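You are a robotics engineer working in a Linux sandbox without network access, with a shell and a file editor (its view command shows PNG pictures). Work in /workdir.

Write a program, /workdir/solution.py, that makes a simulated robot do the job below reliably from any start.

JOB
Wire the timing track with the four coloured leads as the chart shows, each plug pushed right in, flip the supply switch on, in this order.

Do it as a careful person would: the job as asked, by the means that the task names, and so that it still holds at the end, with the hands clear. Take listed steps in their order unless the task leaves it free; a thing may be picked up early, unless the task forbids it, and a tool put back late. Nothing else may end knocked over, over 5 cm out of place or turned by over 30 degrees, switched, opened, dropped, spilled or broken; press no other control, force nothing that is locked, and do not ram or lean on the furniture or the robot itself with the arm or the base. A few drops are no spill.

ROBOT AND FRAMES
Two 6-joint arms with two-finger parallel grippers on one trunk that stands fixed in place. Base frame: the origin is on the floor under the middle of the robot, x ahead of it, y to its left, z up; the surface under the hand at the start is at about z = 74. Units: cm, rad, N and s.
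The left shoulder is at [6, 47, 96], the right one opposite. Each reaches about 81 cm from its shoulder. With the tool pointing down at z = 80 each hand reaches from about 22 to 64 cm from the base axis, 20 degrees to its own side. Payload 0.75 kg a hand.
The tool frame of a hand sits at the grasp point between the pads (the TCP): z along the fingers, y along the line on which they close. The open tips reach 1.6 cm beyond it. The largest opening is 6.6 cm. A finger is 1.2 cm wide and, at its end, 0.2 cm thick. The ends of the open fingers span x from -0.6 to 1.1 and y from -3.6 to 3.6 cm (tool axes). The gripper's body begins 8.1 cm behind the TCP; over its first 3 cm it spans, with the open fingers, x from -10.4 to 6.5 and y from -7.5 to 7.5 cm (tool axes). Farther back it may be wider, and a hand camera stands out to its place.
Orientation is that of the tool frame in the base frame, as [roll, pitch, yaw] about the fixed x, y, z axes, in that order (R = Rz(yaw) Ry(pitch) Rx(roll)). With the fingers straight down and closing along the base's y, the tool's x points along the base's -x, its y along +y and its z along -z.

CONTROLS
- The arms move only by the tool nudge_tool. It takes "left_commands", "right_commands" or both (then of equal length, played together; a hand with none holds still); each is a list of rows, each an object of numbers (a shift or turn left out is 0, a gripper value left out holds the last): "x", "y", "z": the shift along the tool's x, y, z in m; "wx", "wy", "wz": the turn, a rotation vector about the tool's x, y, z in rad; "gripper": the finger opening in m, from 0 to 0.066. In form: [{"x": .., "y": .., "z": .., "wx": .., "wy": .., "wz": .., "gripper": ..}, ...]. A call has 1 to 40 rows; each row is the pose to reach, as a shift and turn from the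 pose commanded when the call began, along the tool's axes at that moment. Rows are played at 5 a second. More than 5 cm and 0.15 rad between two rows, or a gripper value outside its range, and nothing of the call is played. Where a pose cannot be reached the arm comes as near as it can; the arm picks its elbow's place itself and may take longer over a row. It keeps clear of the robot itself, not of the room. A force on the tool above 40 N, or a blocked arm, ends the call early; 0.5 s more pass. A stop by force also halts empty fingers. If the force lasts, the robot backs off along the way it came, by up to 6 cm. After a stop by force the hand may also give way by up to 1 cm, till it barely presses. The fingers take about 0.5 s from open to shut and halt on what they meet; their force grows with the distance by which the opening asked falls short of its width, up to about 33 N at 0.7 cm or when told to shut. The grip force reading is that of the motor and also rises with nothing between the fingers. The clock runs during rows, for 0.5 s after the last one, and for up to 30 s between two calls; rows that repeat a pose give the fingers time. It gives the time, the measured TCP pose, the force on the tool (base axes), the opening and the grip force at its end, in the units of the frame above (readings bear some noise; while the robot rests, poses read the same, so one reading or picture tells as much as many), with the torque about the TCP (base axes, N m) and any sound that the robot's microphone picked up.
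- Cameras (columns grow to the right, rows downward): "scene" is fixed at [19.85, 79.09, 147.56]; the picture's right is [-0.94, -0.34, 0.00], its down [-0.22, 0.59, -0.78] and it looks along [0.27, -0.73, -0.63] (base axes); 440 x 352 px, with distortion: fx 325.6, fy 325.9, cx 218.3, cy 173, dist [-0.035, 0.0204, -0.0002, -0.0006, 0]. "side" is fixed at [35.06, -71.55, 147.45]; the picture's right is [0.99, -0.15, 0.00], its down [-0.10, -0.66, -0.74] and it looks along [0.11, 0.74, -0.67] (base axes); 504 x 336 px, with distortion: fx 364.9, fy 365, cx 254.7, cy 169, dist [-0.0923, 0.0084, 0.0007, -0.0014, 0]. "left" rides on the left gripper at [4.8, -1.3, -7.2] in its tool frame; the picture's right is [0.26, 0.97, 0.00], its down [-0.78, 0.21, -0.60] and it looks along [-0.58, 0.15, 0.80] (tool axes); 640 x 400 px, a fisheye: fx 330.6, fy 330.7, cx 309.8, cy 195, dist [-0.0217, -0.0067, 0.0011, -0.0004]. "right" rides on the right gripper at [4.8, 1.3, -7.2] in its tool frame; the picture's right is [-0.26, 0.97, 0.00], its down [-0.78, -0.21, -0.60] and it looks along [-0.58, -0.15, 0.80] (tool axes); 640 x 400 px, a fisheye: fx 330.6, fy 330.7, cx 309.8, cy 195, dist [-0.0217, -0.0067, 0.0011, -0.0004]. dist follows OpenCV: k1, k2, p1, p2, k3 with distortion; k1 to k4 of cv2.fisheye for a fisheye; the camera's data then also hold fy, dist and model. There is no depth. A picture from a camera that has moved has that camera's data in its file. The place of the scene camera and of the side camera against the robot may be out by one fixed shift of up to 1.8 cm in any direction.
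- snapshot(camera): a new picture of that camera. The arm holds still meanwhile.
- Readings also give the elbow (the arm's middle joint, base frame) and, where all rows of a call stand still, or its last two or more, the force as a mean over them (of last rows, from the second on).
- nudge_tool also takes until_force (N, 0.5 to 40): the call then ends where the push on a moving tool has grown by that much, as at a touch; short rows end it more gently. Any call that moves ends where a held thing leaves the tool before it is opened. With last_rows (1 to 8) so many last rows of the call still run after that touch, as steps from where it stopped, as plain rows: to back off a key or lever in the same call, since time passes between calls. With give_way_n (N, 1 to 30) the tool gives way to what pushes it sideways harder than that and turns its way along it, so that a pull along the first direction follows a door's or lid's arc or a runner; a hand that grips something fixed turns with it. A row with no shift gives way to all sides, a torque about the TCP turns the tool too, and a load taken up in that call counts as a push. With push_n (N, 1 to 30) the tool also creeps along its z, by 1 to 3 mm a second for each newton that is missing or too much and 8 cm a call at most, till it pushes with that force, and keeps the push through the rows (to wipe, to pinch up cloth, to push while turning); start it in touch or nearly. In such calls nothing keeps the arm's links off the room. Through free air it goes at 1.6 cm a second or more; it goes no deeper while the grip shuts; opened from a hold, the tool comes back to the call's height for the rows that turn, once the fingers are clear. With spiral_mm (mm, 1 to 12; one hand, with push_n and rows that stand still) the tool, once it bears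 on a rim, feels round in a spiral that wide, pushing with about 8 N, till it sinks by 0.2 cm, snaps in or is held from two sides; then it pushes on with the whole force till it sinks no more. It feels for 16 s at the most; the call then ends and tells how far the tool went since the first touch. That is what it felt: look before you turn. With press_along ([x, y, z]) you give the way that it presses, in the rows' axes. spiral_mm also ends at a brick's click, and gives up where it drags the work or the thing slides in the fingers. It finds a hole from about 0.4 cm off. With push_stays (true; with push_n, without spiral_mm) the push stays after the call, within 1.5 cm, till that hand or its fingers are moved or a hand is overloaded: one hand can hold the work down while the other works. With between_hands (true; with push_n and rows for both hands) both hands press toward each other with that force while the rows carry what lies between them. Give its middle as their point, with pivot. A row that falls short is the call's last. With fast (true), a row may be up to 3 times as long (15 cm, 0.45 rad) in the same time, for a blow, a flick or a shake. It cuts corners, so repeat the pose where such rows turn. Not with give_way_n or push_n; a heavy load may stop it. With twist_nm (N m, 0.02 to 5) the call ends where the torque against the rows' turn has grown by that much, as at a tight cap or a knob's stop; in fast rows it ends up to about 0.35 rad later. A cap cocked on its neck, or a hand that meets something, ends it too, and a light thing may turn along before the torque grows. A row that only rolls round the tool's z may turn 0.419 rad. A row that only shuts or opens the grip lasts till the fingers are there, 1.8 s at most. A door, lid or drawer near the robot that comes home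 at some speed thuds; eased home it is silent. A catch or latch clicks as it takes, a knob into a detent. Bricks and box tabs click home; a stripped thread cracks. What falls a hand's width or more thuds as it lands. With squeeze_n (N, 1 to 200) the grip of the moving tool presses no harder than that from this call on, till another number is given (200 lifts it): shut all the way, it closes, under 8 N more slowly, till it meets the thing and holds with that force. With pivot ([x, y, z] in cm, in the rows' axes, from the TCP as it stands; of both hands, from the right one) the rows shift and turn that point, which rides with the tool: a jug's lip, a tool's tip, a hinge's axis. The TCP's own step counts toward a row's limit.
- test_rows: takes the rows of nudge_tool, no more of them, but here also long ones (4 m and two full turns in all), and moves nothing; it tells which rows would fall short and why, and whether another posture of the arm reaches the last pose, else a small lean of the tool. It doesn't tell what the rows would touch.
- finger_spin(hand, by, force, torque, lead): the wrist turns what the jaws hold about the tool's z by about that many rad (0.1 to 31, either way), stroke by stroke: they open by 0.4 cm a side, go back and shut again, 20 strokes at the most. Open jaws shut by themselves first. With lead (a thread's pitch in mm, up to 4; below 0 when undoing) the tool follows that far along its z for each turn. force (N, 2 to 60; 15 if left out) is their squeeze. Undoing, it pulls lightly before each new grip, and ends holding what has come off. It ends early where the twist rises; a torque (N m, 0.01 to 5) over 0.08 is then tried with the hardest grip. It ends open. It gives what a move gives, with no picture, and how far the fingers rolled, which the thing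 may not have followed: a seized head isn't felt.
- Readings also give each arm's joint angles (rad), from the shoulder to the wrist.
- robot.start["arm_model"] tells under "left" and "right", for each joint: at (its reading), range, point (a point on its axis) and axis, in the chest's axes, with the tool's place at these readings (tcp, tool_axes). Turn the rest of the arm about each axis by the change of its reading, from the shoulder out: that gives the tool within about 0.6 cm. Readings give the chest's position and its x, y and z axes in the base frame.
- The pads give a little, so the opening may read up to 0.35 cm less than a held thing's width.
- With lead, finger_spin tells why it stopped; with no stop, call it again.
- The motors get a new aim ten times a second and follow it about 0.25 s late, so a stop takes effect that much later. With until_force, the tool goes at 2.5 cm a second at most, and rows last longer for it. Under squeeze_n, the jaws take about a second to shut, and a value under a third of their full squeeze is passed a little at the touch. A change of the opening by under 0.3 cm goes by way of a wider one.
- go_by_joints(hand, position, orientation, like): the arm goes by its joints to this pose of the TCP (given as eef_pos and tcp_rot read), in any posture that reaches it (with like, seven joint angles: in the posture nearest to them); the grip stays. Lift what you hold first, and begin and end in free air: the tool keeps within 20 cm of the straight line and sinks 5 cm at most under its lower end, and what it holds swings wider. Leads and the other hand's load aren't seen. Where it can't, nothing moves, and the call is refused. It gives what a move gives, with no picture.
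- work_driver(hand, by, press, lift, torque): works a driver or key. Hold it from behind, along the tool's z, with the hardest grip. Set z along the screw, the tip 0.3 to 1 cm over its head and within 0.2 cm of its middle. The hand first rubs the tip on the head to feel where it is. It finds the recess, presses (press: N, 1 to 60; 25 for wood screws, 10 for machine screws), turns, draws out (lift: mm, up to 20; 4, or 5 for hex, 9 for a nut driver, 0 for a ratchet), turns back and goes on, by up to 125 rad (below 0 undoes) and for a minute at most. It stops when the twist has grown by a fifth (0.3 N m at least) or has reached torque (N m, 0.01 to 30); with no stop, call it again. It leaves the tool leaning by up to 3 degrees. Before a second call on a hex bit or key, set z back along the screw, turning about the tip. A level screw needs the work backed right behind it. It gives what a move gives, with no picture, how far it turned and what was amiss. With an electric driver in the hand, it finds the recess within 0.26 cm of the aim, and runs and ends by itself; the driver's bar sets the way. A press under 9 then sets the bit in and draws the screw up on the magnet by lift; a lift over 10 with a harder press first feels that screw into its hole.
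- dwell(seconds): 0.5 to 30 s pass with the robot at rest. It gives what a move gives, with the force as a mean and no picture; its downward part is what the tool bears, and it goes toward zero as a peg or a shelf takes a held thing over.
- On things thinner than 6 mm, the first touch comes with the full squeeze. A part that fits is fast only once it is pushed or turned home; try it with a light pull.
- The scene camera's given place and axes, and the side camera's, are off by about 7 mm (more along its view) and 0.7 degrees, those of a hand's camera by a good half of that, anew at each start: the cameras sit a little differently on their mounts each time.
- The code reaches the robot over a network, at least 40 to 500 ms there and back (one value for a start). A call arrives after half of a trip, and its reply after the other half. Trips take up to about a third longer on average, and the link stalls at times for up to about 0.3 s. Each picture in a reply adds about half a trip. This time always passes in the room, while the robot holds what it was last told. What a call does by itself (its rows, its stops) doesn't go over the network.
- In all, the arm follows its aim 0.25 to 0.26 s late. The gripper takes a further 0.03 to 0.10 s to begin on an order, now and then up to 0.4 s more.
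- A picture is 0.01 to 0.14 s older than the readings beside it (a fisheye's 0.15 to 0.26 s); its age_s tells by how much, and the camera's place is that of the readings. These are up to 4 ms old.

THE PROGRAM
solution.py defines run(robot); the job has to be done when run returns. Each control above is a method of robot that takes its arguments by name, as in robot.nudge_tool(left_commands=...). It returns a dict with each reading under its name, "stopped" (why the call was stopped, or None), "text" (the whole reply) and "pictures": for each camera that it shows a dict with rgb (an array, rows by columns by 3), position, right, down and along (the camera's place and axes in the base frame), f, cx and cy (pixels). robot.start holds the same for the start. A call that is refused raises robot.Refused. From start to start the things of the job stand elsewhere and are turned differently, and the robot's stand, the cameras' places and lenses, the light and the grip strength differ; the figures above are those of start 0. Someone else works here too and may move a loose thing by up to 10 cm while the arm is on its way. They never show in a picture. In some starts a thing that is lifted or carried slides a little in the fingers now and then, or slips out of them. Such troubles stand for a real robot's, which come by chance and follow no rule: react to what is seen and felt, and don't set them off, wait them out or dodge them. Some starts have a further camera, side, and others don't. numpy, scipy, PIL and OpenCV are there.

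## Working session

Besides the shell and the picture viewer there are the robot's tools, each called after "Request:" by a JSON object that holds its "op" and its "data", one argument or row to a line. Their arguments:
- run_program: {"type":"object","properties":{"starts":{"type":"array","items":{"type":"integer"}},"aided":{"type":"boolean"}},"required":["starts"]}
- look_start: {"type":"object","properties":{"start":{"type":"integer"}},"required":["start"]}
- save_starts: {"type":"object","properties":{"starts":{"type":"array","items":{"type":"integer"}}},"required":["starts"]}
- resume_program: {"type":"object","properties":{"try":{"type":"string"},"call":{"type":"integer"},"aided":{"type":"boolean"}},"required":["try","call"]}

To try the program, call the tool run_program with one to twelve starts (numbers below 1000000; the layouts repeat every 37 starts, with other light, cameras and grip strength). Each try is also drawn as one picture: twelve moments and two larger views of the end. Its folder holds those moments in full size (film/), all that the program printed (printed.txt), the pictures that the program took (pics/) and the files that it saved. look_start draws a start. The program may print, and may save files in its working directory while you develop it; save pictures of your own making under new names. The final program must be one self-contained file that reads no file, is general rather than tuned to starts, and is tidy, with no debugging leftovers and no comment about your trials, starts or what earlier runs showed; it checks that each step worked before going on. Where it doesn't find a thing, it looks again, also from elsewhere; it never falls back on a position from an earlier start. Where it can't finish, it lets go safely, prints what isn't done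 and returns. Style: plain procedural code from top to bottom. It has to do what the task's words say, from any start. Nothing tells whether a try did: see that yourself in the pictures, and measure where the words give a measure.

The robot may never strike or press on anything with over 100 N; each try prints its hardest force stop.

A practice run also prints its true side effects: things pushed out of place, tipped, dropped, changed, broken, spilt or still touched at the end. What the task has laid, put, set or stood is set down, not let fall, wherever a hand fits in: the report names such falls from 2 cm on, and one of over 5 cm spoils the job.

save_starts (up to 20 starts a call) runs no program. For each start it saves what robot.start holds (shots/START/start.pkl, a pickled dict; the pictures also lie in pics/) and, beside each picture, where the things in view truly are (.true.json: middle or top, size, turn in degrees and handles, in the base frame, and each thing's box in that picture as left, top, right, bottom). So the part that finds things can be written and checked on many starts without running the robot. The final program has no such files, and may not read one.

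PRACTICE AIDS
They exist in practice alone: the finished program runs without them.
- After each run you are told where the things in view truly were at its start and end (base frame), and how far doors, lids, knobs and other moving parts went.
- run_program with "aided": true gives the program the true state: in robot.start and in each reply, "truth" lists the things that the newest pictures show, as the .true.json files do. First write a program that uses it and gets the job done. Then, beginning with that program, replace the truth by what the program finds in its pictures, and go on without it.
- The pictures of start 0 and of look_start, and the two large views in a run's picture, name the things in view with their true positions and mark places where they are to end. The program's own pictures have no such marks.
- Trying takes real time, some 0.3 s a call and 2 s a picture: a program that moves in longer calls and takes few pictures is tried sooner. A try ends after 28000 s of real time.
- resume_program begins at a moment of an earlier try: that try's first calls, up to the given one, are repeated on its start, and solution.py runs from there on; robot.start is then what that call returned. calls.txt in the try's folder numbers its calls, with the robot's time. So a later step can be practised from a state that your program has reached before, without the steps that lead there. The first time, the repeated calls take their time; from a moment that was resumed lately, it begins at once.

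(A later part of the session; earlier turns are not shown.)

```bash
cd /workdir; cat src/f_work.py src/h_switch.py
```

```text
# ---------------------------------------------------------------- picking up and laying down

CARRY_HEIGHT = 5.1  # of the fingertips: just clear of the leads that are plugged in
IN_HAND = np.array([0.2, 0.06, 0.2, 0.2, 0.08, 0.015])
PLUG_WIDTHS, LEAD_WIDTHS = (0.9, 1.33), (0.12, 0.5)  # what the opening reads with them in the fingers
# How the fingers stand over a plug or lead: tilted ahead, rolled about it, turned against it, how open, how far ahead.
Grip = namedtuple("Grip", "tilt roll skew opening ahead", defaults=(0.0, 0.0, NARROW, 0.0))


def grip_pose(spot, grip, height=0.0):
    """The tool with the fingertips astride a spot, the lower one at this height over the table."""
    height += 0.54 * abs(np.sin(grip.tilt)) + grip.opening / 2 * abs(np.sin(grip.roll))
    return (rigid([*spot[:2, 3], height], [0, 0, heading(spot) + grip.skew])
            @ tool_pose(np.array([grip.ahead, 0.45 * grip.roll, 0]), 0.0, grip.tilt, grip.roll))


def hover_pose(spot, grip):
    return grip_pose(spot, grip) @ rigid([0.8, 0, -7])


def can_grip(cell, hand, spot, grip, margin=0.0):
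    return all(clearance(cell, tool, grip.opening) > 0.55 and ease(hand, posture(cell, hand, tool)) > margin
               for tool in (grip_pose(spot, grip), hover_pose(spot, grip)))


def touch_down(cell, hand, tool):
    """Lowers the hand to a pose on the table, and on until it no longer follows."""
    for depth in np.arange(0.25, 1.3, 0.25):
        move(cell, hand, nudged(tool, [0, 0, -depth]), stride=0.6, free=False)
        if true_tool(cell, hand)[2, 3] - tool[2, 3] + depth > 0.27:
            return


def reach_down(cell, hand, spot, grip, find):
    """Sets the open fingertips on the table astride a spot, which find(view, spot, close) sights anew on the way."""
    def sight(close):
        found = find(look_at_table(cell, hand), spot, close)
        if found is None or clearance(cell, grip_pose(found, grip), grip.opening) < 0.2:
            say('lost', found is None or clearance(cell, grip_pose(found, grip), grip.opening))  #D
            raise GiveUp("the lead doesn't lie as it did")
        say('sight', pose_text(found))  #D
        return found

    travel(cell, hand, hover_pose(spot, grip), NARROW)
    spot = sight(False)
    for _ in range(2):
        move(cell, hand, grip_pose(spot, grip, 1.8), stride=2.0, opening=grip.opening)
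        spot = sight(True)
        touch_down(cell, hand, grip_pose(spot, grip))
        spot = sight(True)
        miss = step_between(grip_pose(spot, grip), true_tool(cell, hand))[:3] @ spot[:3, :3]
        say('miss', miss)  #D
        if all(abs(miss) < [0.6, 0.26 * grip.opening, 0.6]):
            return spot
        shift(cell, hand, [0, 0, 3])
    raise GiveUp("the fingers don't come down astride the lead")


def take_hold(cell, hand, colour, pose, grip, widths):
    """Shuts the fingers on what lies between them at this pose, and checks its width. Rolled, they sink as they shut."""
    if grip.roll:
        sink = 0.3 + (grip.opening - widths[1]) / 2 * abs(np.sin(grip.roll))
        shift(cell, hand, [0, 0, -sink], 0.15, opening=widths[1] + 0.25, free=False)
    tool = true_tool(cell, hand)
    hand.load = SimpleNamespace(colour=colour, pose=inv(tool) @ pose, origin=tool, widths=widths)
    set_opening(cell, hand, 0)
    check_hold(hand)


def check_hold(hand):
    if not hand.load.widths[0] < hand.width < hand.load.widths[1]:
        raise GiveUp(f"the {hand.name} fingers don't hold just what they should")


def pick(cell, hand, plug, grip):
    """Grips a plug on the table from behind."""
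    def find(view, spot, close):
        pose = spot @ rigid(-GRIP_POINT)
        if close:
            pose, match = fit_plug(view, plug.colour, pose, ON_TABLE * [1, 1, 3, 1, 1, 1])
            say('match', match)  #D
            return pose @ rigid(GRIP_POINT) if match > 0.5 else None
        return next((other.pose @ rigid(GRIP_POINT) for other in spot_plugs(view, plug.colour)
                     if norm(step_between(pose, other.pose) * [1, 1, 1, 0, 0, 5]) < 3), None)

    cell.misses[plug.colour] += 1
    spot = reach_down(cell, hand, plug.pose @ rigid(GRIP_POINT), grip, find)
    take_hold(cell, hand, plug.colour, spot @ rigid(-GRIP_POINT), grip, PLUG_WIDTHS)
    cell.misses[plug.colour] = 0


def carrying_way(start, goal, height=CARRY_HEIGHT):
    """The poses by which a hand carries a lead: up, then low along the boxes, to above its goal."""
    first, last = carry(start, FINGER_TIP), carry(goal, FINGER_TIP)
    raised, above = nudged(start, [0, 0, height - first[2]]), nudged(goal, [0, 0, height - last[2]])
    return [raised, nudged(raised, [np.clip(first[0], -15, -10) - first[0], 0.15 * (last[1] - first[1]), 0]),
            nudged(above, [min(-10 - last[0], 0), 0, 0]), above]


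def lay_down(cell, hand, tool):
    """Sets down what the hand holds, with the tool at this pose."""
    if norm(step_between(true_tool(cell, hand), tool)) > 1:
        move(cell, hand, *carrying_way(true_tool(cell, hand), tool), nudged(tool, [0, 0, 1.5]))
        touch_down(cell, hand, tool)
    let_go(cell, hand)


def let_go(cell, hand):
    """Opens the fingers and lifts them off."""
    hand.load = None
    set_opening(cell, hand, max(hand.width, min(hand.width + 1.3, NARROW)))
    if true_tool(cell, hand)[2, 3] < 7:
        shift(cell, hand, -6 * true_tool(cell, hand)[:3, 2])


def recover(cell, hand):
    """After a step that failed: lays back what the hand still holds, or at least sets it down, and lifts it off."""
    tool = true_tool(cell, hand)
    tip = carry(tool, FINGER_TIP)
    if hand.load and hand.width > 0.12:
        for goal in (hand.load.origin, nudged(tool, [min(-9 - tip[0], 0), 0, 0.3 - tip[2]])):
            with suppress(GiveUp):
                return lay_down(cell, hand, goal)
    with suppress(GiveUp):
        let_go(cell, hand)


def lay_aside(cell, hand, plug, grip, spot):
    """Lays a plug where it's easier to take, or where the other hand can take it."""
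    pick(cell, hand, plug, grip)
    lay_down(cell, hand, grip_pose(spot, Grip(grip.tilt)))


def pull_clear(cell, hand, colour, spot, grip, goal):
    """Takes a lead at a spot and draws it along, so that its plug comes to lie free."""
    spot = reach_down(cell, hand, spot, grip, lambda view, near, _: find_lead(view, colour, near))
    take_hold(cell, hand, colour, spot, grip, LEAD_WIDTHS)
    start = true_tool(cell, hand)
    move(cell, hand, nudged(start, [0, 0, 2.5]), grip_pose(goal, grip, 2.5), grip_pose(goal, grip, 0.5), stride=2.0)
    let_go(cell, hand)


# ---------------------------------------------------------------- plugging in

IN_SOCKET = np.array([0.5, 0.03, 0.03, 0.2, 0.03, 0.02])


def socket_pose(socket, tilt, roll, back=0.0):
    """The tool when the plug that it holds is this far from home."""
    tip = socket_place(socket) + turn([roll, 0, 0]) @ (GRIP_POINT - [back, 0, 0.45])
    return tool_pose(tip, 0.0, tilt, roll)


def roll_for(cell, hand, socket, tilt):
    """The least roll toward its own side with which a hand reaches a socket, or None."""
    for roll in -hand.side * np.radians([0, 8, 16, 24, 32]):
        tools = [socket_pose(socket, tilt, roll, back) for back in (-1.5, 0, 5)]
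        if clearance(cell, tools[1], NARROW) > 0.7 and within_reach(cell, hand, *tools, margin=0.02):
            return roll
    return None


def load_pose(cell, hand):
    return true_tool(cell, hand) @ hand.load.pose


def pin_depth(cell, hand, socket):
    return carry(load_pose(cell, hand), [PINS[hand.load.colour][0], 0, 0])[0] - socket_place(socket)[0]


def look_at_load(cell, hand):
    """Sees how the plug sits in the fingers, and where the hand is before the boxes. Tells whether it saw the plug."""
    check_hold(hand)
    view, load, tool = look(cell, hand), hand.load, true_tool(cell, hand)
    roll, pitch = np.arctan2(-load.pose[1, 2], load.pose[1, 1]), np.arctan2(-load.pose[2, 0], load.pose[0, 0])
    between_pads = rigid(carry(load.pose, GRIP_POINT) * [1, 0, 1], [0, pitch, 0]) @ rigid(-GRIP_POINT, [roll, 0, 0])
    pose, match = fit_plug(view, load.colour, tool @ between_pads, IN_HAND)
    if match < 0.7:
        slid, _ = fit_plug(view, load.colour, tool @ between_pads, IN_HAND * [2.5, 1, 2, 1, 2.5, 1])
        slid, better = fit_plug(view, load.colour, slid, IN_HAND)
        pose, match = (slid, better) if better > match + 0.1 else (pose, match)
    if match > 0.5:
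        load.pose = inv(tool) @ pose
    covered = shadow(view, [carry(tool @ load.pose, part) for part in plug_solids(load.colour)], margin=2)
    locate(cell, hand, view, covered | seated_shadow(cell, view))
    say('load', pose_text(rigid(rotation=[0, np.pi, 0]) @ load.pose), match, 'at', pose_text(load_pose(cell, hand)))  #D
    return match > 0.5


def aligned_pose(cell, hand, socket, depth):
    """The tool when its plug points straight into the socket, with the pin's tip this deep."""
    axes = load_pose(cell, hand)[:3, :3]
    home = rigid(socket_place(socket), turn(np.cross(axes[:, 0], [1, 0, 0])) @ axes) @ inv(hand.load.pose)
    if clearance(cell, home, NARROW) < 0.2 or ease(hand, posture(cell, hand, home)) < -0.03:
        raise GiveUp("the plug sits badly in the fingers")
    return nudged(home, [depth - PINS[hand.load.colour][0], 0, 0])


def try_socket(cell, hand, socket, offset):
    """Feels lightly for the socket with the pin and, once it has entered, pushes on. Tells whether it snapped in."""
    move(cell, hand, *(nudged(aligned_pose(cell, hand, socket, depth), offset) for depth in (-0.7, -0.2)),
         stride=0.25, free=False)
    tip = lambda: carry(load_pose(cell, hand), [PINS[hand.load.colour][0], 0, 0]) - socket_place(socket); log = [tip()]  #D
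    press(cell, hand, yielding(cell, hand) + [1, 0, 0], 8, push_n=5)
    log.append(tip())  #D
    snapped = pin_depth(cell, hand, socket) > 0.3 * PINS[hand.load.colour][0] and push_home(cell, hand)
    realign(cell, hand)
    say('RESULT', socket, hand.name, *log, tip(), snapped)  #D
    return snapped


def push_home(cell, hand):
    return any("snap" in press(cell, hand, np.array([1, 0, 0]), 3, push_n=force, spiral_mm=1) for force in (11, 15))


def seat(cell, hand, socket):
    """Brings the plug that the hand holds before a socket home, and lets go of it."""
    cell.unchecked.append(socket)
    for attempt in range(7):
        move(cell, hand, aligned_pose(cell, hand, socket, -1.1), stride=0.6)
        if not look_at_load(cell, hand) and attempt > 2:
            break
        if try_socket(cell, hand, socket, np.r_[0, cell.chance.normal(0, 0.015 * attempt, 2)]):
            cell.seated[socket] = hand.load.colour
            return let_go(cell, hand)
        shift(cell, hand, [-1.8 * pin_depth(cell, hand, socket) - 1.1, 0, 0], 0.4, free=False)
    raise GiveUp(f"the plug doesn't go into {socket}")


def plug_in(cell, hand, plug, grip, socket, roll):
    """Takes a plug from the table and pushes it home in a socket."""
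    pick(cell, hand, plug, grip)
    move(cell, hand, *carrying_way(true_tool(cell, hand), socket_pose(socket, grip.tilt, roll, 4.0)))
    if not look_at_load(cell, hand):
        shift(cell, hand, [-2, 0, 0])
        if not look_at_load(cell, hand):
            raise GiveUp("the plug has shifted in the fingers")
    seat(cell, hand, socket)


def gap_at(view, socket):
    """How far the plug stands out of its socket in this view; None if none is seen there."""
    colour = colour_for(socket)
    pose, match = fit_plug(view, colour, rigid(socket_place(socket)), IN_SOCKET)
    body = shadow(view, [carry(pose, plug_solids(colour)[0])]) & ~view.hidden
    say('gap', socket, socket_place(socket)[0] - pose[0, 3], match, view.colours[colour][body].mean())  #D
    if match > 0.55 and view.colours[colour][body].sum() > 0.6 * body.sum():
        return socket_place(socket)[0] - pose[0, 3]
    return None


def approach_for(cell, socket):
    """The hand that reaches a socket best, with its tilt and roll."""
    ways = [(hand, tilt, roll_for(cell, hand, socket, tilt)) for hand, tilt in product(cell.hands, (TILT, 0.5, 0.65))]
    ways = [way for way in ways if way[2] is not None]
    if not ways:
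        raise GiveUp(f"no hand reaches {socket}")
    return min(ways, key=lambda way: way[1] + abs(way[2]) - 0.01 * way[0].side * (SOCKETS[socket][1] + cell.state[1]))


def check_socket(cell, socket):
    """Looks whether a socket's plug is right in, and pushes it home if it stands out."""
    (hand, tilt, roll), empty = approach_for(cell, socket), cell.popped
    make_room(cell, hand)
    for aside in (0, 2, -1):
        above = nudged(socket_pose(socket, tilt, roll, 1.0) @ rigid([0, 0, -6]), [0, hand.side * aside, 0])
        travel(cell, hand, above, 4.0)
        view = look(cell, hand)
        empty |= any(mark.socket == socket for mark in locate(cell, hand, view))
        gap = gap_at(view, socket)
        if gap is not None and abs(gap) < 0.27:
            cell.seated[socket] = colour_for(socket)
            return
        if gap is not None and gap > 0:
            tool = socket_pose(socket, tilt, roll, gap)
            move(cell, hand, tool @ rigid([0, 0, -3]), tool, stride=1.0, opening=NARROW, free=False)
            take_hold(cell, hand, colour_for(socket), rigid(socket_place(socket) - [gap, 0, 0]), Grip(tilt), PLUG_WIDTHS)
            push_home(cell, hand)
            realign(cell, hand)
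            let_go(cell, hand)
    if empty:
        cell.seated.pop(socket, None)


# ---------------------------------------------------------------- the switch

ROCKER = np.array([3.55, 0.0, 8.0])  # where the fingertips are when they have pressed its "on" end down
LAMP = np.array([3.9, -3.0, 7.0])


def lamp_is_lit(cell, hand):
    travel(cell, hand, tool_pose(ROCKER + [-4.5, 0, 4.5], 0.1, 0.45), WIDE)
    view = look_at_boxes(cell, hand)
    x, y = np.mgrid[-1.2:1.2:25j, -0.9:0.9:19j]
    patch = sample(view.rgb, project(view, LAMP + np.dstack([x, y, 0 * x]))).reshape(-1, 3)
    red, green, blue = (patch / np.median(patch, axis=0)).T
    say('lamp', np.sum((red > 1.25 * blue) & (green > 1.15)))  #D
    return np.sum((red > 1.25 * blue) & (green > 1.15)) > 8


def switch_on(cell):
    """Presses the rocker with the shut fingers, a little deeper each time, until it clicks and the lamp is lit."""
    hand = cell.hands[1]
    make_room(cell, hand)
    for deepest in (0.7, 1.0, 1.3, None):
        if lamp_is_lit(cell, hand):
            return
        if deepest is None:
            raise GiveUp("the supply's lamp doesn't light")
        move(cell, hand, tool_pose(ROCKER + [0, 0, 2.2], 0.1, 0.5), opening=0)
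        with suppress(GiveUp):
            for depth in np.arange(-0.3, deepest, 0.3):
                if "click" in move(cell, hand, tool_pose(ROCKER - [0, 0, depth], 0.1, 0.5), stride=0.3, free=False):
                    break
        shift(cell, hand, [0, 0, 3], free=False)


def run(robot):
    cell = set_up(robot)
    try:
        get_bearings(cell)
        wire(cell)
        switch_on(cell)
    except GiveUp as reason:
        missing = [f"plug the {colour_for(socket)} lead into {socket}" for socket in SOCKETS if socket not in cell.seated]
        print(f"Stopped, as {reason}. Not done: {', '.join(missing + ['switch the supply on'])}.")
    for hand in sorted(cell.hands, key=lambda hand: hand.read[2, 3]):
        with suppress(GiveUp):
            park(cell, hand)
```

```bash
cd /workdir; cat src/e_look.py src/g_plan.py
```

```text
# ---------------------------------------------------------------- looking around

WIDE, NARROW = 6.6, 2.7  # openings of the fingers
TILT = 0.35  # of the fingers, ahead from the vertical
PLAN_STEP = 0.2  # cm between the points of the plan of the table
# From where each hand reads the print at first: x, y and z of the fingertips, and the way it faces.
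LOOKOUTS = {
    "left": [(-13, 27, 10, -0.26), (-10, 36, 7, 0.3), (-15, 33, 12, -0.4), (-13, 24, 11, 0.0), (-12, 42, 10, 0.0)],
    "right": [(-13, 2, 10, 0.26), (-10, 3, 7, 0.7), (-15, 6, 12, 0.5), (-13, -3, 11, 0.4), (-12, 9, 10, 0.3)],
}


def park(cell, hand, inward=0.26):
    """Raises the open hand over its own side of the table, out of the other one's way."""
    tool = tool_pose(np.array([36, hand.side * 34, TABLE_HEIGHT + 29]), -hand.side * inward)
    tool = inv(boxes_in_base(cell.state)) @ tool
    if norm(step_between(true_tool(cell, hand), tool) * [1, 1, 1, 20, 20, 20]) > 3:
        travel(cell, hand, tool, WIDE)


def make_room(cell, hand):
    park(cell, cell.hands[hand.side > 0])


def get_bearings(cell):
    """Finds how the cameras sit on the hands, and where the boxes are for either arm."""
    pictures = cell.robot.start["pictures"]
    for hand in cell.hands:
        hand.calibrated = calibrate_mount(hand, make_view(pictures[hand.name], None))
        realign(cell, hand)
    for inward in (0.26, 0.6, 0.0, 0.26):
        found = find_timer(cell, pictures.values())
        for hand in cell.hands:
            park(cell, hand, inward)
        if found:
            break
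        pictures = {name: cell.robot.snapshot(camera=name)["pictures"][name] for name in pictures}
    else:
        raise GiveUp("the timer isn't to be seen")
    for hand in cell.hands:
        calibrate_arm(cell, hand)
        park(cell, hand)


def calibrate_arm(cell, hand):
    """Looks at the print until two views in a row bear each other out."""
    before, agreeing = (cell.state.copy(), cell.cov.copy()), 0
    for *tip, yaw in LOOKOUTS[hand.name] * 2:
        travel(cell, hand, tool_pose(np.array(tip), yaw, TILT), WIDE)
        view = look(cell, hand)
        hand.calibrated = hand.calibrated or calibrate_mount(hand, view)
        agreeing = agreeing + 1 if hand.calibrated and len(locate(cell, hand, view)) >= 6 else 0
        if agreeing == 2:
            return
        if not agreeing:
            cell.state[:], cell.cov[:] = before
    raise GiveUp(f"the {hand.name} camera doesn't find the boxes")


def seated_shadow(cell, view):
    return shadow(view, [part + socket_place(socket) for socket, colour in cell.seated.items()
                         for part in plug_solids(colour)[:3]], margin=2)


def look_at_boxes(cell, hand):
    view = look(cell, hand)
    view.marks = locate(cell, hand, view, seated_shadow(cell, view))
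    return view


def look_at_table(cell, hand):
    """A view in which neither the boxes nor the plugs in them count as leads."""
    view = look_at_boxes(cell, hand)
    near = [box for box in OBSTACLES if (box.mean(0) - view.pose[:3, 3]) @ view.pose[:3, 2] > 0]
    view.colours["black"] &= ~shadow(view, [np.array(list(product(*box.T))) for box in near])
    for socket, colour in cell.seated.items():
        view.colours[colour] &= ~shadow(view, [plug_solids(colour)[0] + socket_place(socket)], margin=4)
    return view


def survey(cell, aside):
    """Looks over the table with both hands. Draws a plan of each colour, and gives the loose plugs, clearest first."""
    x, y = np.mgrid[TABLE_X[0]:TABLE_X[1]:PLAN_STEP, TABLE_Y[0]:TABLE_Y[1]:PLAN_STEP]
    places = np.dstack([x, y, 0 * x + 0.3])
    cell.plan, nearest, plugs = {colour: np.zeros(x.shape, np.float32) for colour in CHART}, 0 * x + 99, []
    for hand in sorted(cell.hands, key=lambda hand: hand.read[2, 3]):
        for ahead, tilt in ((-16.5, 0.03), (-26, -0.07)):
            tip = np.array([ahead, 16 + hand.side * (18 + aside), 32])
            travel(cell, hand, tool_pose(tip, -hand.side * (0.26 + 0.02 * aside), tilt), WIDE)
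            view = look_at_table(cell, hand)
            pixels, distance = project(view, places), norm(places - view.pose[:3, 3], axis=2)
            better = (sample(grown(view.hidden, 2), pixels, 1) < 0.01) & (distance < nearest)
            nearest[better] = distance[better]
            for colour, sockets in CHART.items():
                cell.plan[colour][better] = sample(view.colours[colour], pixels)[better]
                if set(sockets) - set(cell.seated):
                    plugs += spot_plugs(view, colour)
    cell.plan["black"] = cv2.morphologyEx(cell.plan["black"], cv2.MORPH_TOPHAT, np.ones((11, 11)))
    kept = []
    for plug in sorted(plugs, key=lambda plug: -plug.clarity):
        if all(other.colour != plug.colour or norm(other.pose[:3, 3] - plug.pose[:3, 3]) > 4 for other in kept):
            kept.append(plug)
            say('plug', plug.colour, pose_text(plug.pose), plug.clarity, 'crowd', plug_crowding(cell, plug))  #D
    return kept


def on_plan(plan, points):
    return sample(plan, (points[..., 1::-1] - [TABLE_Y[0], TABLE_X[0]]) / PLAN_STEP)


def crowding(cell, colour, spot, length=1.0, width=1.7):
    """How much of the room about a spot on a lead is taken by other leads, or by its own turns."""
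    along, across = np.mgrid[-length:length:11j, -width:width:21j]
    points = carry(spot, np.dstack([along, across, 0 * along]))
    return np.max([on_plan(plan, points) * ((name != colour) | (abs(across) > 1.2))
                   for name, plan in cell.plan.items()], axis=0).mean()


def plug_crowding(cell, plug):
    """How much is in the way of the fingers at a plug, or would be lifted by its nose."""
    return max(crowding(cell, plug.colour, plug.pose @ rigid(GRIP_POINT)),
               0.3 * crowding(cell, plug.colour, plug.pose @ rigid([0.3, 0, 0]), 1.1, 1.2))


def follow_lead(cell, colour, spot):
    """Spots along a lead, a cm apart, back from the given one and as far as the lead can be made out."""
    plan = cv2.GaussianBlur(cell.plan[colour], (0, 0), 1)
    spots, unseen = [rigid([*spot[:2, 3], 0.2], [0, 0, heading(spot)])], 0
    bends = np.linspace(-0.6, 0.6, 25)
    ways = -np.c_[np.cos(bends), np.sin(bends), 0 * bends]
    while len(spots) < LEAD_LENGTH and unseen < 3:
        scores = on_plan(plan, carry(spots[-1], ways[:, None] * np.linspace(0.5, 2, 7)[:, None])).mean(1)
        best = (scores - 0.2 * abs(bends)).argmax()
        unseen = unseen + 1 if scores[best] < 0.15 else 0
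        spots.append(spots[-1] @ rigid(ways[best], [0, 0, bends[best]]))
    return spots[:len(spots) - unseen]


def lost_end(cell, colour, known):
    """Where a lead passes out of sight, on the longest stretch that leads away from its known end; or None."""
    seeds = np.argwhere(cell.plan[colour] > 0.6) * PLAN_STEP + [TABLE_X[0], TABLE_Y[0]]
    seeds = seeds[(seeds[:, 0] > TABLE_X[0] + 3) & (seeds[:, 0] < -3) & (seeds[:, 1] < TABLE_Y[1] - 3)]
    longest = []
    for x, y in cell.chance.permutation(seeds)[:25]:
        end = follow_lead(cell, colour, rigid([x, y, 0], [0, 0, cell.chance.uniform(0, 2 * np.pi)]))[-1]
        longest = max(longest, follow_lead(cell, colour, end @ ABOUT_TURN), key=len)
    if len(longest) < 8:
        return None
    return max(longest[0], longest[-1] @ ABOUT_TURN, key=lambda end: norm(end[:3, 3] - known))


# ---------------------------------------------------------------- choosing the next step

TILTS = [0.35, 0.45, 0.25, 0.57]
# Grips, the surest first. Rolled or askew, a hand leans away from the boxes.
FIRM_GRIPS = [Grip(tilt, roll, opening=2.3 if roll else NARROW) for roll in (0, 0.2, -0.2) for tilt in TILTS]
LIGHT_GRIPS = [Grip(0.0), Grip(-0.25), Grip(0.15, 0.4, opening=2.3), Grip(0.15, -0.4, opening=2.3)]
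LEAD_GRIPS = [Grip(tilt, way * roll, way * skew + about, opening, 0.8 * tilt)
              for tilt, roll, skew, opening in ((0.1, 0, 0, 2.0), (0.3, 0, 0, 2.0), (0.1, 0.25, 0, 1.6), (0.45, 0, 0.5, 2.2),
                                                (0.1, 0.45, 0, 1.4), (0.6, 0, 0.75, NARROW), (0.1, 0.5, 0, 1.1))
              for way in ((1, -1) if roll or skew else (1,)) for about in (0, np.pi)]


def slack(cell, colour, places, used=0.0):
    """How much of a lead that is plugged in at one end is to spare with a point of it at these places."""
    for socket in CHART[colour]:
        if socket in cell.seated:
            tail = socket_place(socket) - [BODY_LENGTH + SLEEVE_LENGTH, 0, 0]
            return LEAD_LENGTH - used - norm(places - tail, axis=-1)
    return LEAD_LENGTH + 0 * places[..., 0]


def can_carry(cell, hand, start, goal):
    way = [start, *carrying_way(start, goal), goal]
    return (within_reach(cell, hand, *way)
            and all(clearance(cell, tool, 2 * PLUG_RADIUS) > 0.5 for tool in way_through(cell, hand, way)))


def plan_plugging(cell, socket, plug):
    """The step that takes a plug straight to its socket, or None."""
    spot, steps = plug.pose @ rigid(GRIP_POINT), []
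    for hand, tilt in product(cell.hands, TILTS):
        grip = next((grip for grip in FIRM_GRIPS if grip.tilt == tilt and can_grip(cell, hand, spot, grip)), None)
        roll = grip and roll_for(cell, hand, socket, tilt)
        if roll is not None and can_carry(cell, hand, grip_pose(spot, grip), socket_pose(socket, tilt, roll, 4)):
            steps.append((abs(roll) + abs(grip.roll) + 2 * abs(tilt - TILT), (plug_in, hand, plug, grip, socket, roll)))
    return min(steps, key=lambda step: step[0])[1] if steps else None


def plan_laying_aside(cell, socket, plug):
    """The step that lays a plug on a free spot from which it can be taken to its socket, or None."""
    start = plug.pose @ rigid(GRIP_POINT)
    givers = [(hand, grip) for grip, hand in product(FIRM_GRIPS + LIGHT_GRIPS, cell.hands)
              if can_grip(cell, hand, start, grip)]
    takers = [(hand, Grip(tilt)) for tilt, hand in product(TILTS[:2], cell.hands)
              if roll_for(cell, hand, socket, tilt) is not None]
    spots = [rigid([x, y - cell.state[1], 0], [0, 0, yaw])
             for x, y, yaw in product(range(-23, -9, 2), range(-8, 9, 2), np.radians(range(-75, 76, 25)))]

    def cost(spot):
        return (25 * crowding(cell, plug.colour, spot, 3.0, 3.0) + 0.03 * norm((spot - start)[:2, 3])
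                - 0.03 * spot[0, 3] + 0.5 * abs(wrapped(heading(spot) - heading(start))) + 0.1 * cell.chance.random())

    for spot in sorted(spots, key=cost) if givers else []:
        if (slack(cell, plug.colour, carry(spot, [-3, 0, 0])) > 3 and norm((spot - start)[:2, 3]) > 3
                and any(can_grip(cell, hand, spot, grip, margin=0.06) for hand, grip in takers)):
            for hand, grip in givers[:2]:
                if (can_grip(cell, hand, spot, Grip(grip.tilt))
                        and can_carry(cell, hand, grip_pose(start, grip), grip_pose(spot, Grip(grip.tilt)))):
                    return lay_aside, hand, plug, grip, spot
    return None


def plan_pulling(cell, socket, plug):
    """The step that draws a plug by its lead to where there's room around it, or None."""
    taken = np.max([plan for colour, plan in cell.plan.items() if colour != plug.colour], axis=0) > 0.5
    room = PLAN_STEP * cv2.distanceTransform((~taken).astype(np.uint8), cv2.DIST_L2, 5)
    start, options = carry(plug.pose, GRIP_POINT) * [1, 1, 0], []
    ways = np.array([[x, y, 0] for x, y in product(range(-20, 21, 2), repeat=2)])
    spots = follow_lead(cell, plug.colour, plug.pose @ rigid([-BODY_LENGTH - SLEEVE_LENGTH, 0, 0]))
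    for length, spot in list(enumerate(spots))[3:30]:
        if crowding(cell, plug.colour, spot, 1.4) > 0.02:
            continue
        goals, trailing = spot[:3, 3] + ways, start + 0 * ways
        for part in np.linspace(0.1, 1, 10):
            lead = spot[:3, 3] + part * ways - trailing
            trailing = trailing + lead * np.maximum(1 - (length + 2) / (norm(lead, axis=1) + 1e-6), 0)[:, None]
        costs = (0.03 * norm(ways, axis=1) + 0.04 * length + 0.02 * abs(trailing[:, 1] - SOCKETS[socket][1])
                 - 0.5 * np.minimum(on_plan(room, trailing[None])[0], 4)
                 - 0.5 * np.minimum(distance_to_obstacles(trailing, cell.seated), 6)
                 + np.maximum(lead[:, 0] / (norm(lead, axis=1) + 1e-6), 0) + 0.2 * cell.chance.random(len(ways)))
        good = ((goals[:, 0] > TABLE_X[0] + 4) & (goals[:, 0] < -7) & (goals[:, 1] < TABLE_Y[1] - 5)
                & (norm(trailing - start, axis=1) > 3) & (slack(cell, plug.colour, goals, length) > 3))
        if good.any():
            options.append((costs[good].min(), spot, goals[good][np.argsort(costs[good])[:6]]))
    for _, spot, places in sorted(options, key=lambda option: option[0]):
        for grip, hand in product(LEAD_GRIPS, cell.hands):
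            for goal in (rigid(place, spot[:3, :3]) for place in places if can_grip(cell, hand, spot, grip)):
                ends = grip_pose(spot, grip, 2.5), grip_pose(goal, grip, 2.5)
                if (can_grip(cell, hand, goal, grip) and within_reach(cell, hand, *ends)
                        and all(clearance(cell, tool, 0.4) > 0.5 for tool in line(*ends))):
                    return pull_clear, hand, plug.colour, spot, grip, goal
    return None


def order_of_work(plugs):
    """The sockets in an order in which no lead is laid over plugs that are still to be taken.

    The two leads nearest to the boxes go first, their outer ends before those on the timer.
    """
    near, far = np.split(np.array(sorted(CHART, key=lambda colour: -np.mean(
        [plug.pose[0, 3] for plug in plugs if plug.colour == colour][:2] or [0]))), 2)
    return ([CHART[colour][end] for end in (1, 0) for colour in near]
            + [CHART[colour][end] for colour in far for end in (1, 0)])


def choose_step(cell, plugs, order):
    """The next step, as a function with its hand and further arguments, or None. What has failed comes later."""
    options = []
    for colour, sockets in CHART.items():
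        empty = [socket for socket in sockets if socket not in cell.seated]
        loose = [plug for plug in plugs if plug.colour == colour][:len(empty)]
        middle = np.mean([SOCKETS[socket][1] for socket in sockets])
        for socket in empty if loose else []:
            plug = max(loose, key=lambda plug: plug.pose[1, 3] * (SOCKETS[socket][1] - middle))
            doubt = 3 * (len(empty) - len(loose))
            hard = 1.5 * (plug_crowding(cell, plug) > 0.03) + 0.2 * cell.misses[colour]
            options += [(doubt + hard, plan_plugging, socket, plug), (doubt + 0.55, plan_pulling, socket, plug),
                        (doubt + hard + 0.5, plan_laying_aside, socket, plug)]
        if empty:
            known = [socket_place(socket) for socket in sockets if socket not in empty] + [plug.pose[:3, 3] for plug in loose]
            end = lost_end(cell, colour, known[0] if known else np.zeros(3))
            if end is not None:
                unseen = SimpleNamespace(colour=colour, pose=end @ rigid([BODY_LENGTH + SLEEVE_LENGTH, 0, 0]))
                options.append((0.5 if len(loose) < len(empty) else 4, plan_pulling, empty[0], unseen))

    def cost(option):
        extra, planner, socket, _ = option
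        return extra + 0.6 * order.index(socket) + 0.1 * cell.tries[socket, planner] ** 2

    for _, planner, socket, plug in sorted(options, key=cost):
        step = planner(cell, socket, plug)
        if step:
            cell.tries[socket, planner] += 1
            say('STEP', socket, step[0].__name__, step[1].name, *[pose_text(a) if np.ndim(a) == 2 else np.array(a) for a in step[3:]])  #D
            return step
    return None


def wire(cell):
    """Plugs all in, with a new look at the table before each step. Each socket is checked at once and at the end."""
    fruitless, order, verified = 0, None, False
    while not verified or cell.unchecked or len(cell.seated) < len(SOCKETS):
        if fruitless > 4 or cell.stops > 10 or sum(cell.tries.values()) > 50:
            raise GiveUp("a plug can't be found, reached or pushed in")
        if sum(cell.tries.values()) > 18: raise GiveUp("dev limit")  #D
        try:
            if cell.unchecked:
                check_socket(cell, cell.unchecked.pop(0))
            elif len(cell.seated) == len(SOCKETS):
                cell.unchecked, verified = list(SOCKETS), True
            else:
                fruitless, verified = fruitless + 1, False
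                plugs = survey(cell, 3 * (fruitless - 1))
                order = order or order_of_work(plugs)
                step = choose_step(cell, plugs, order)
                if step:
                    fruitless, (action, hand, *arguments) = 0, step
                    make_room(cell, hand)
                    action(cell, hand, *arguments)
        except GiveUp:
            say('SETBACK', sys.exc_info()[1])  #D
            recover(cell, min(cell.hands, key=lambda hand: hand.read[2, 3]))
```

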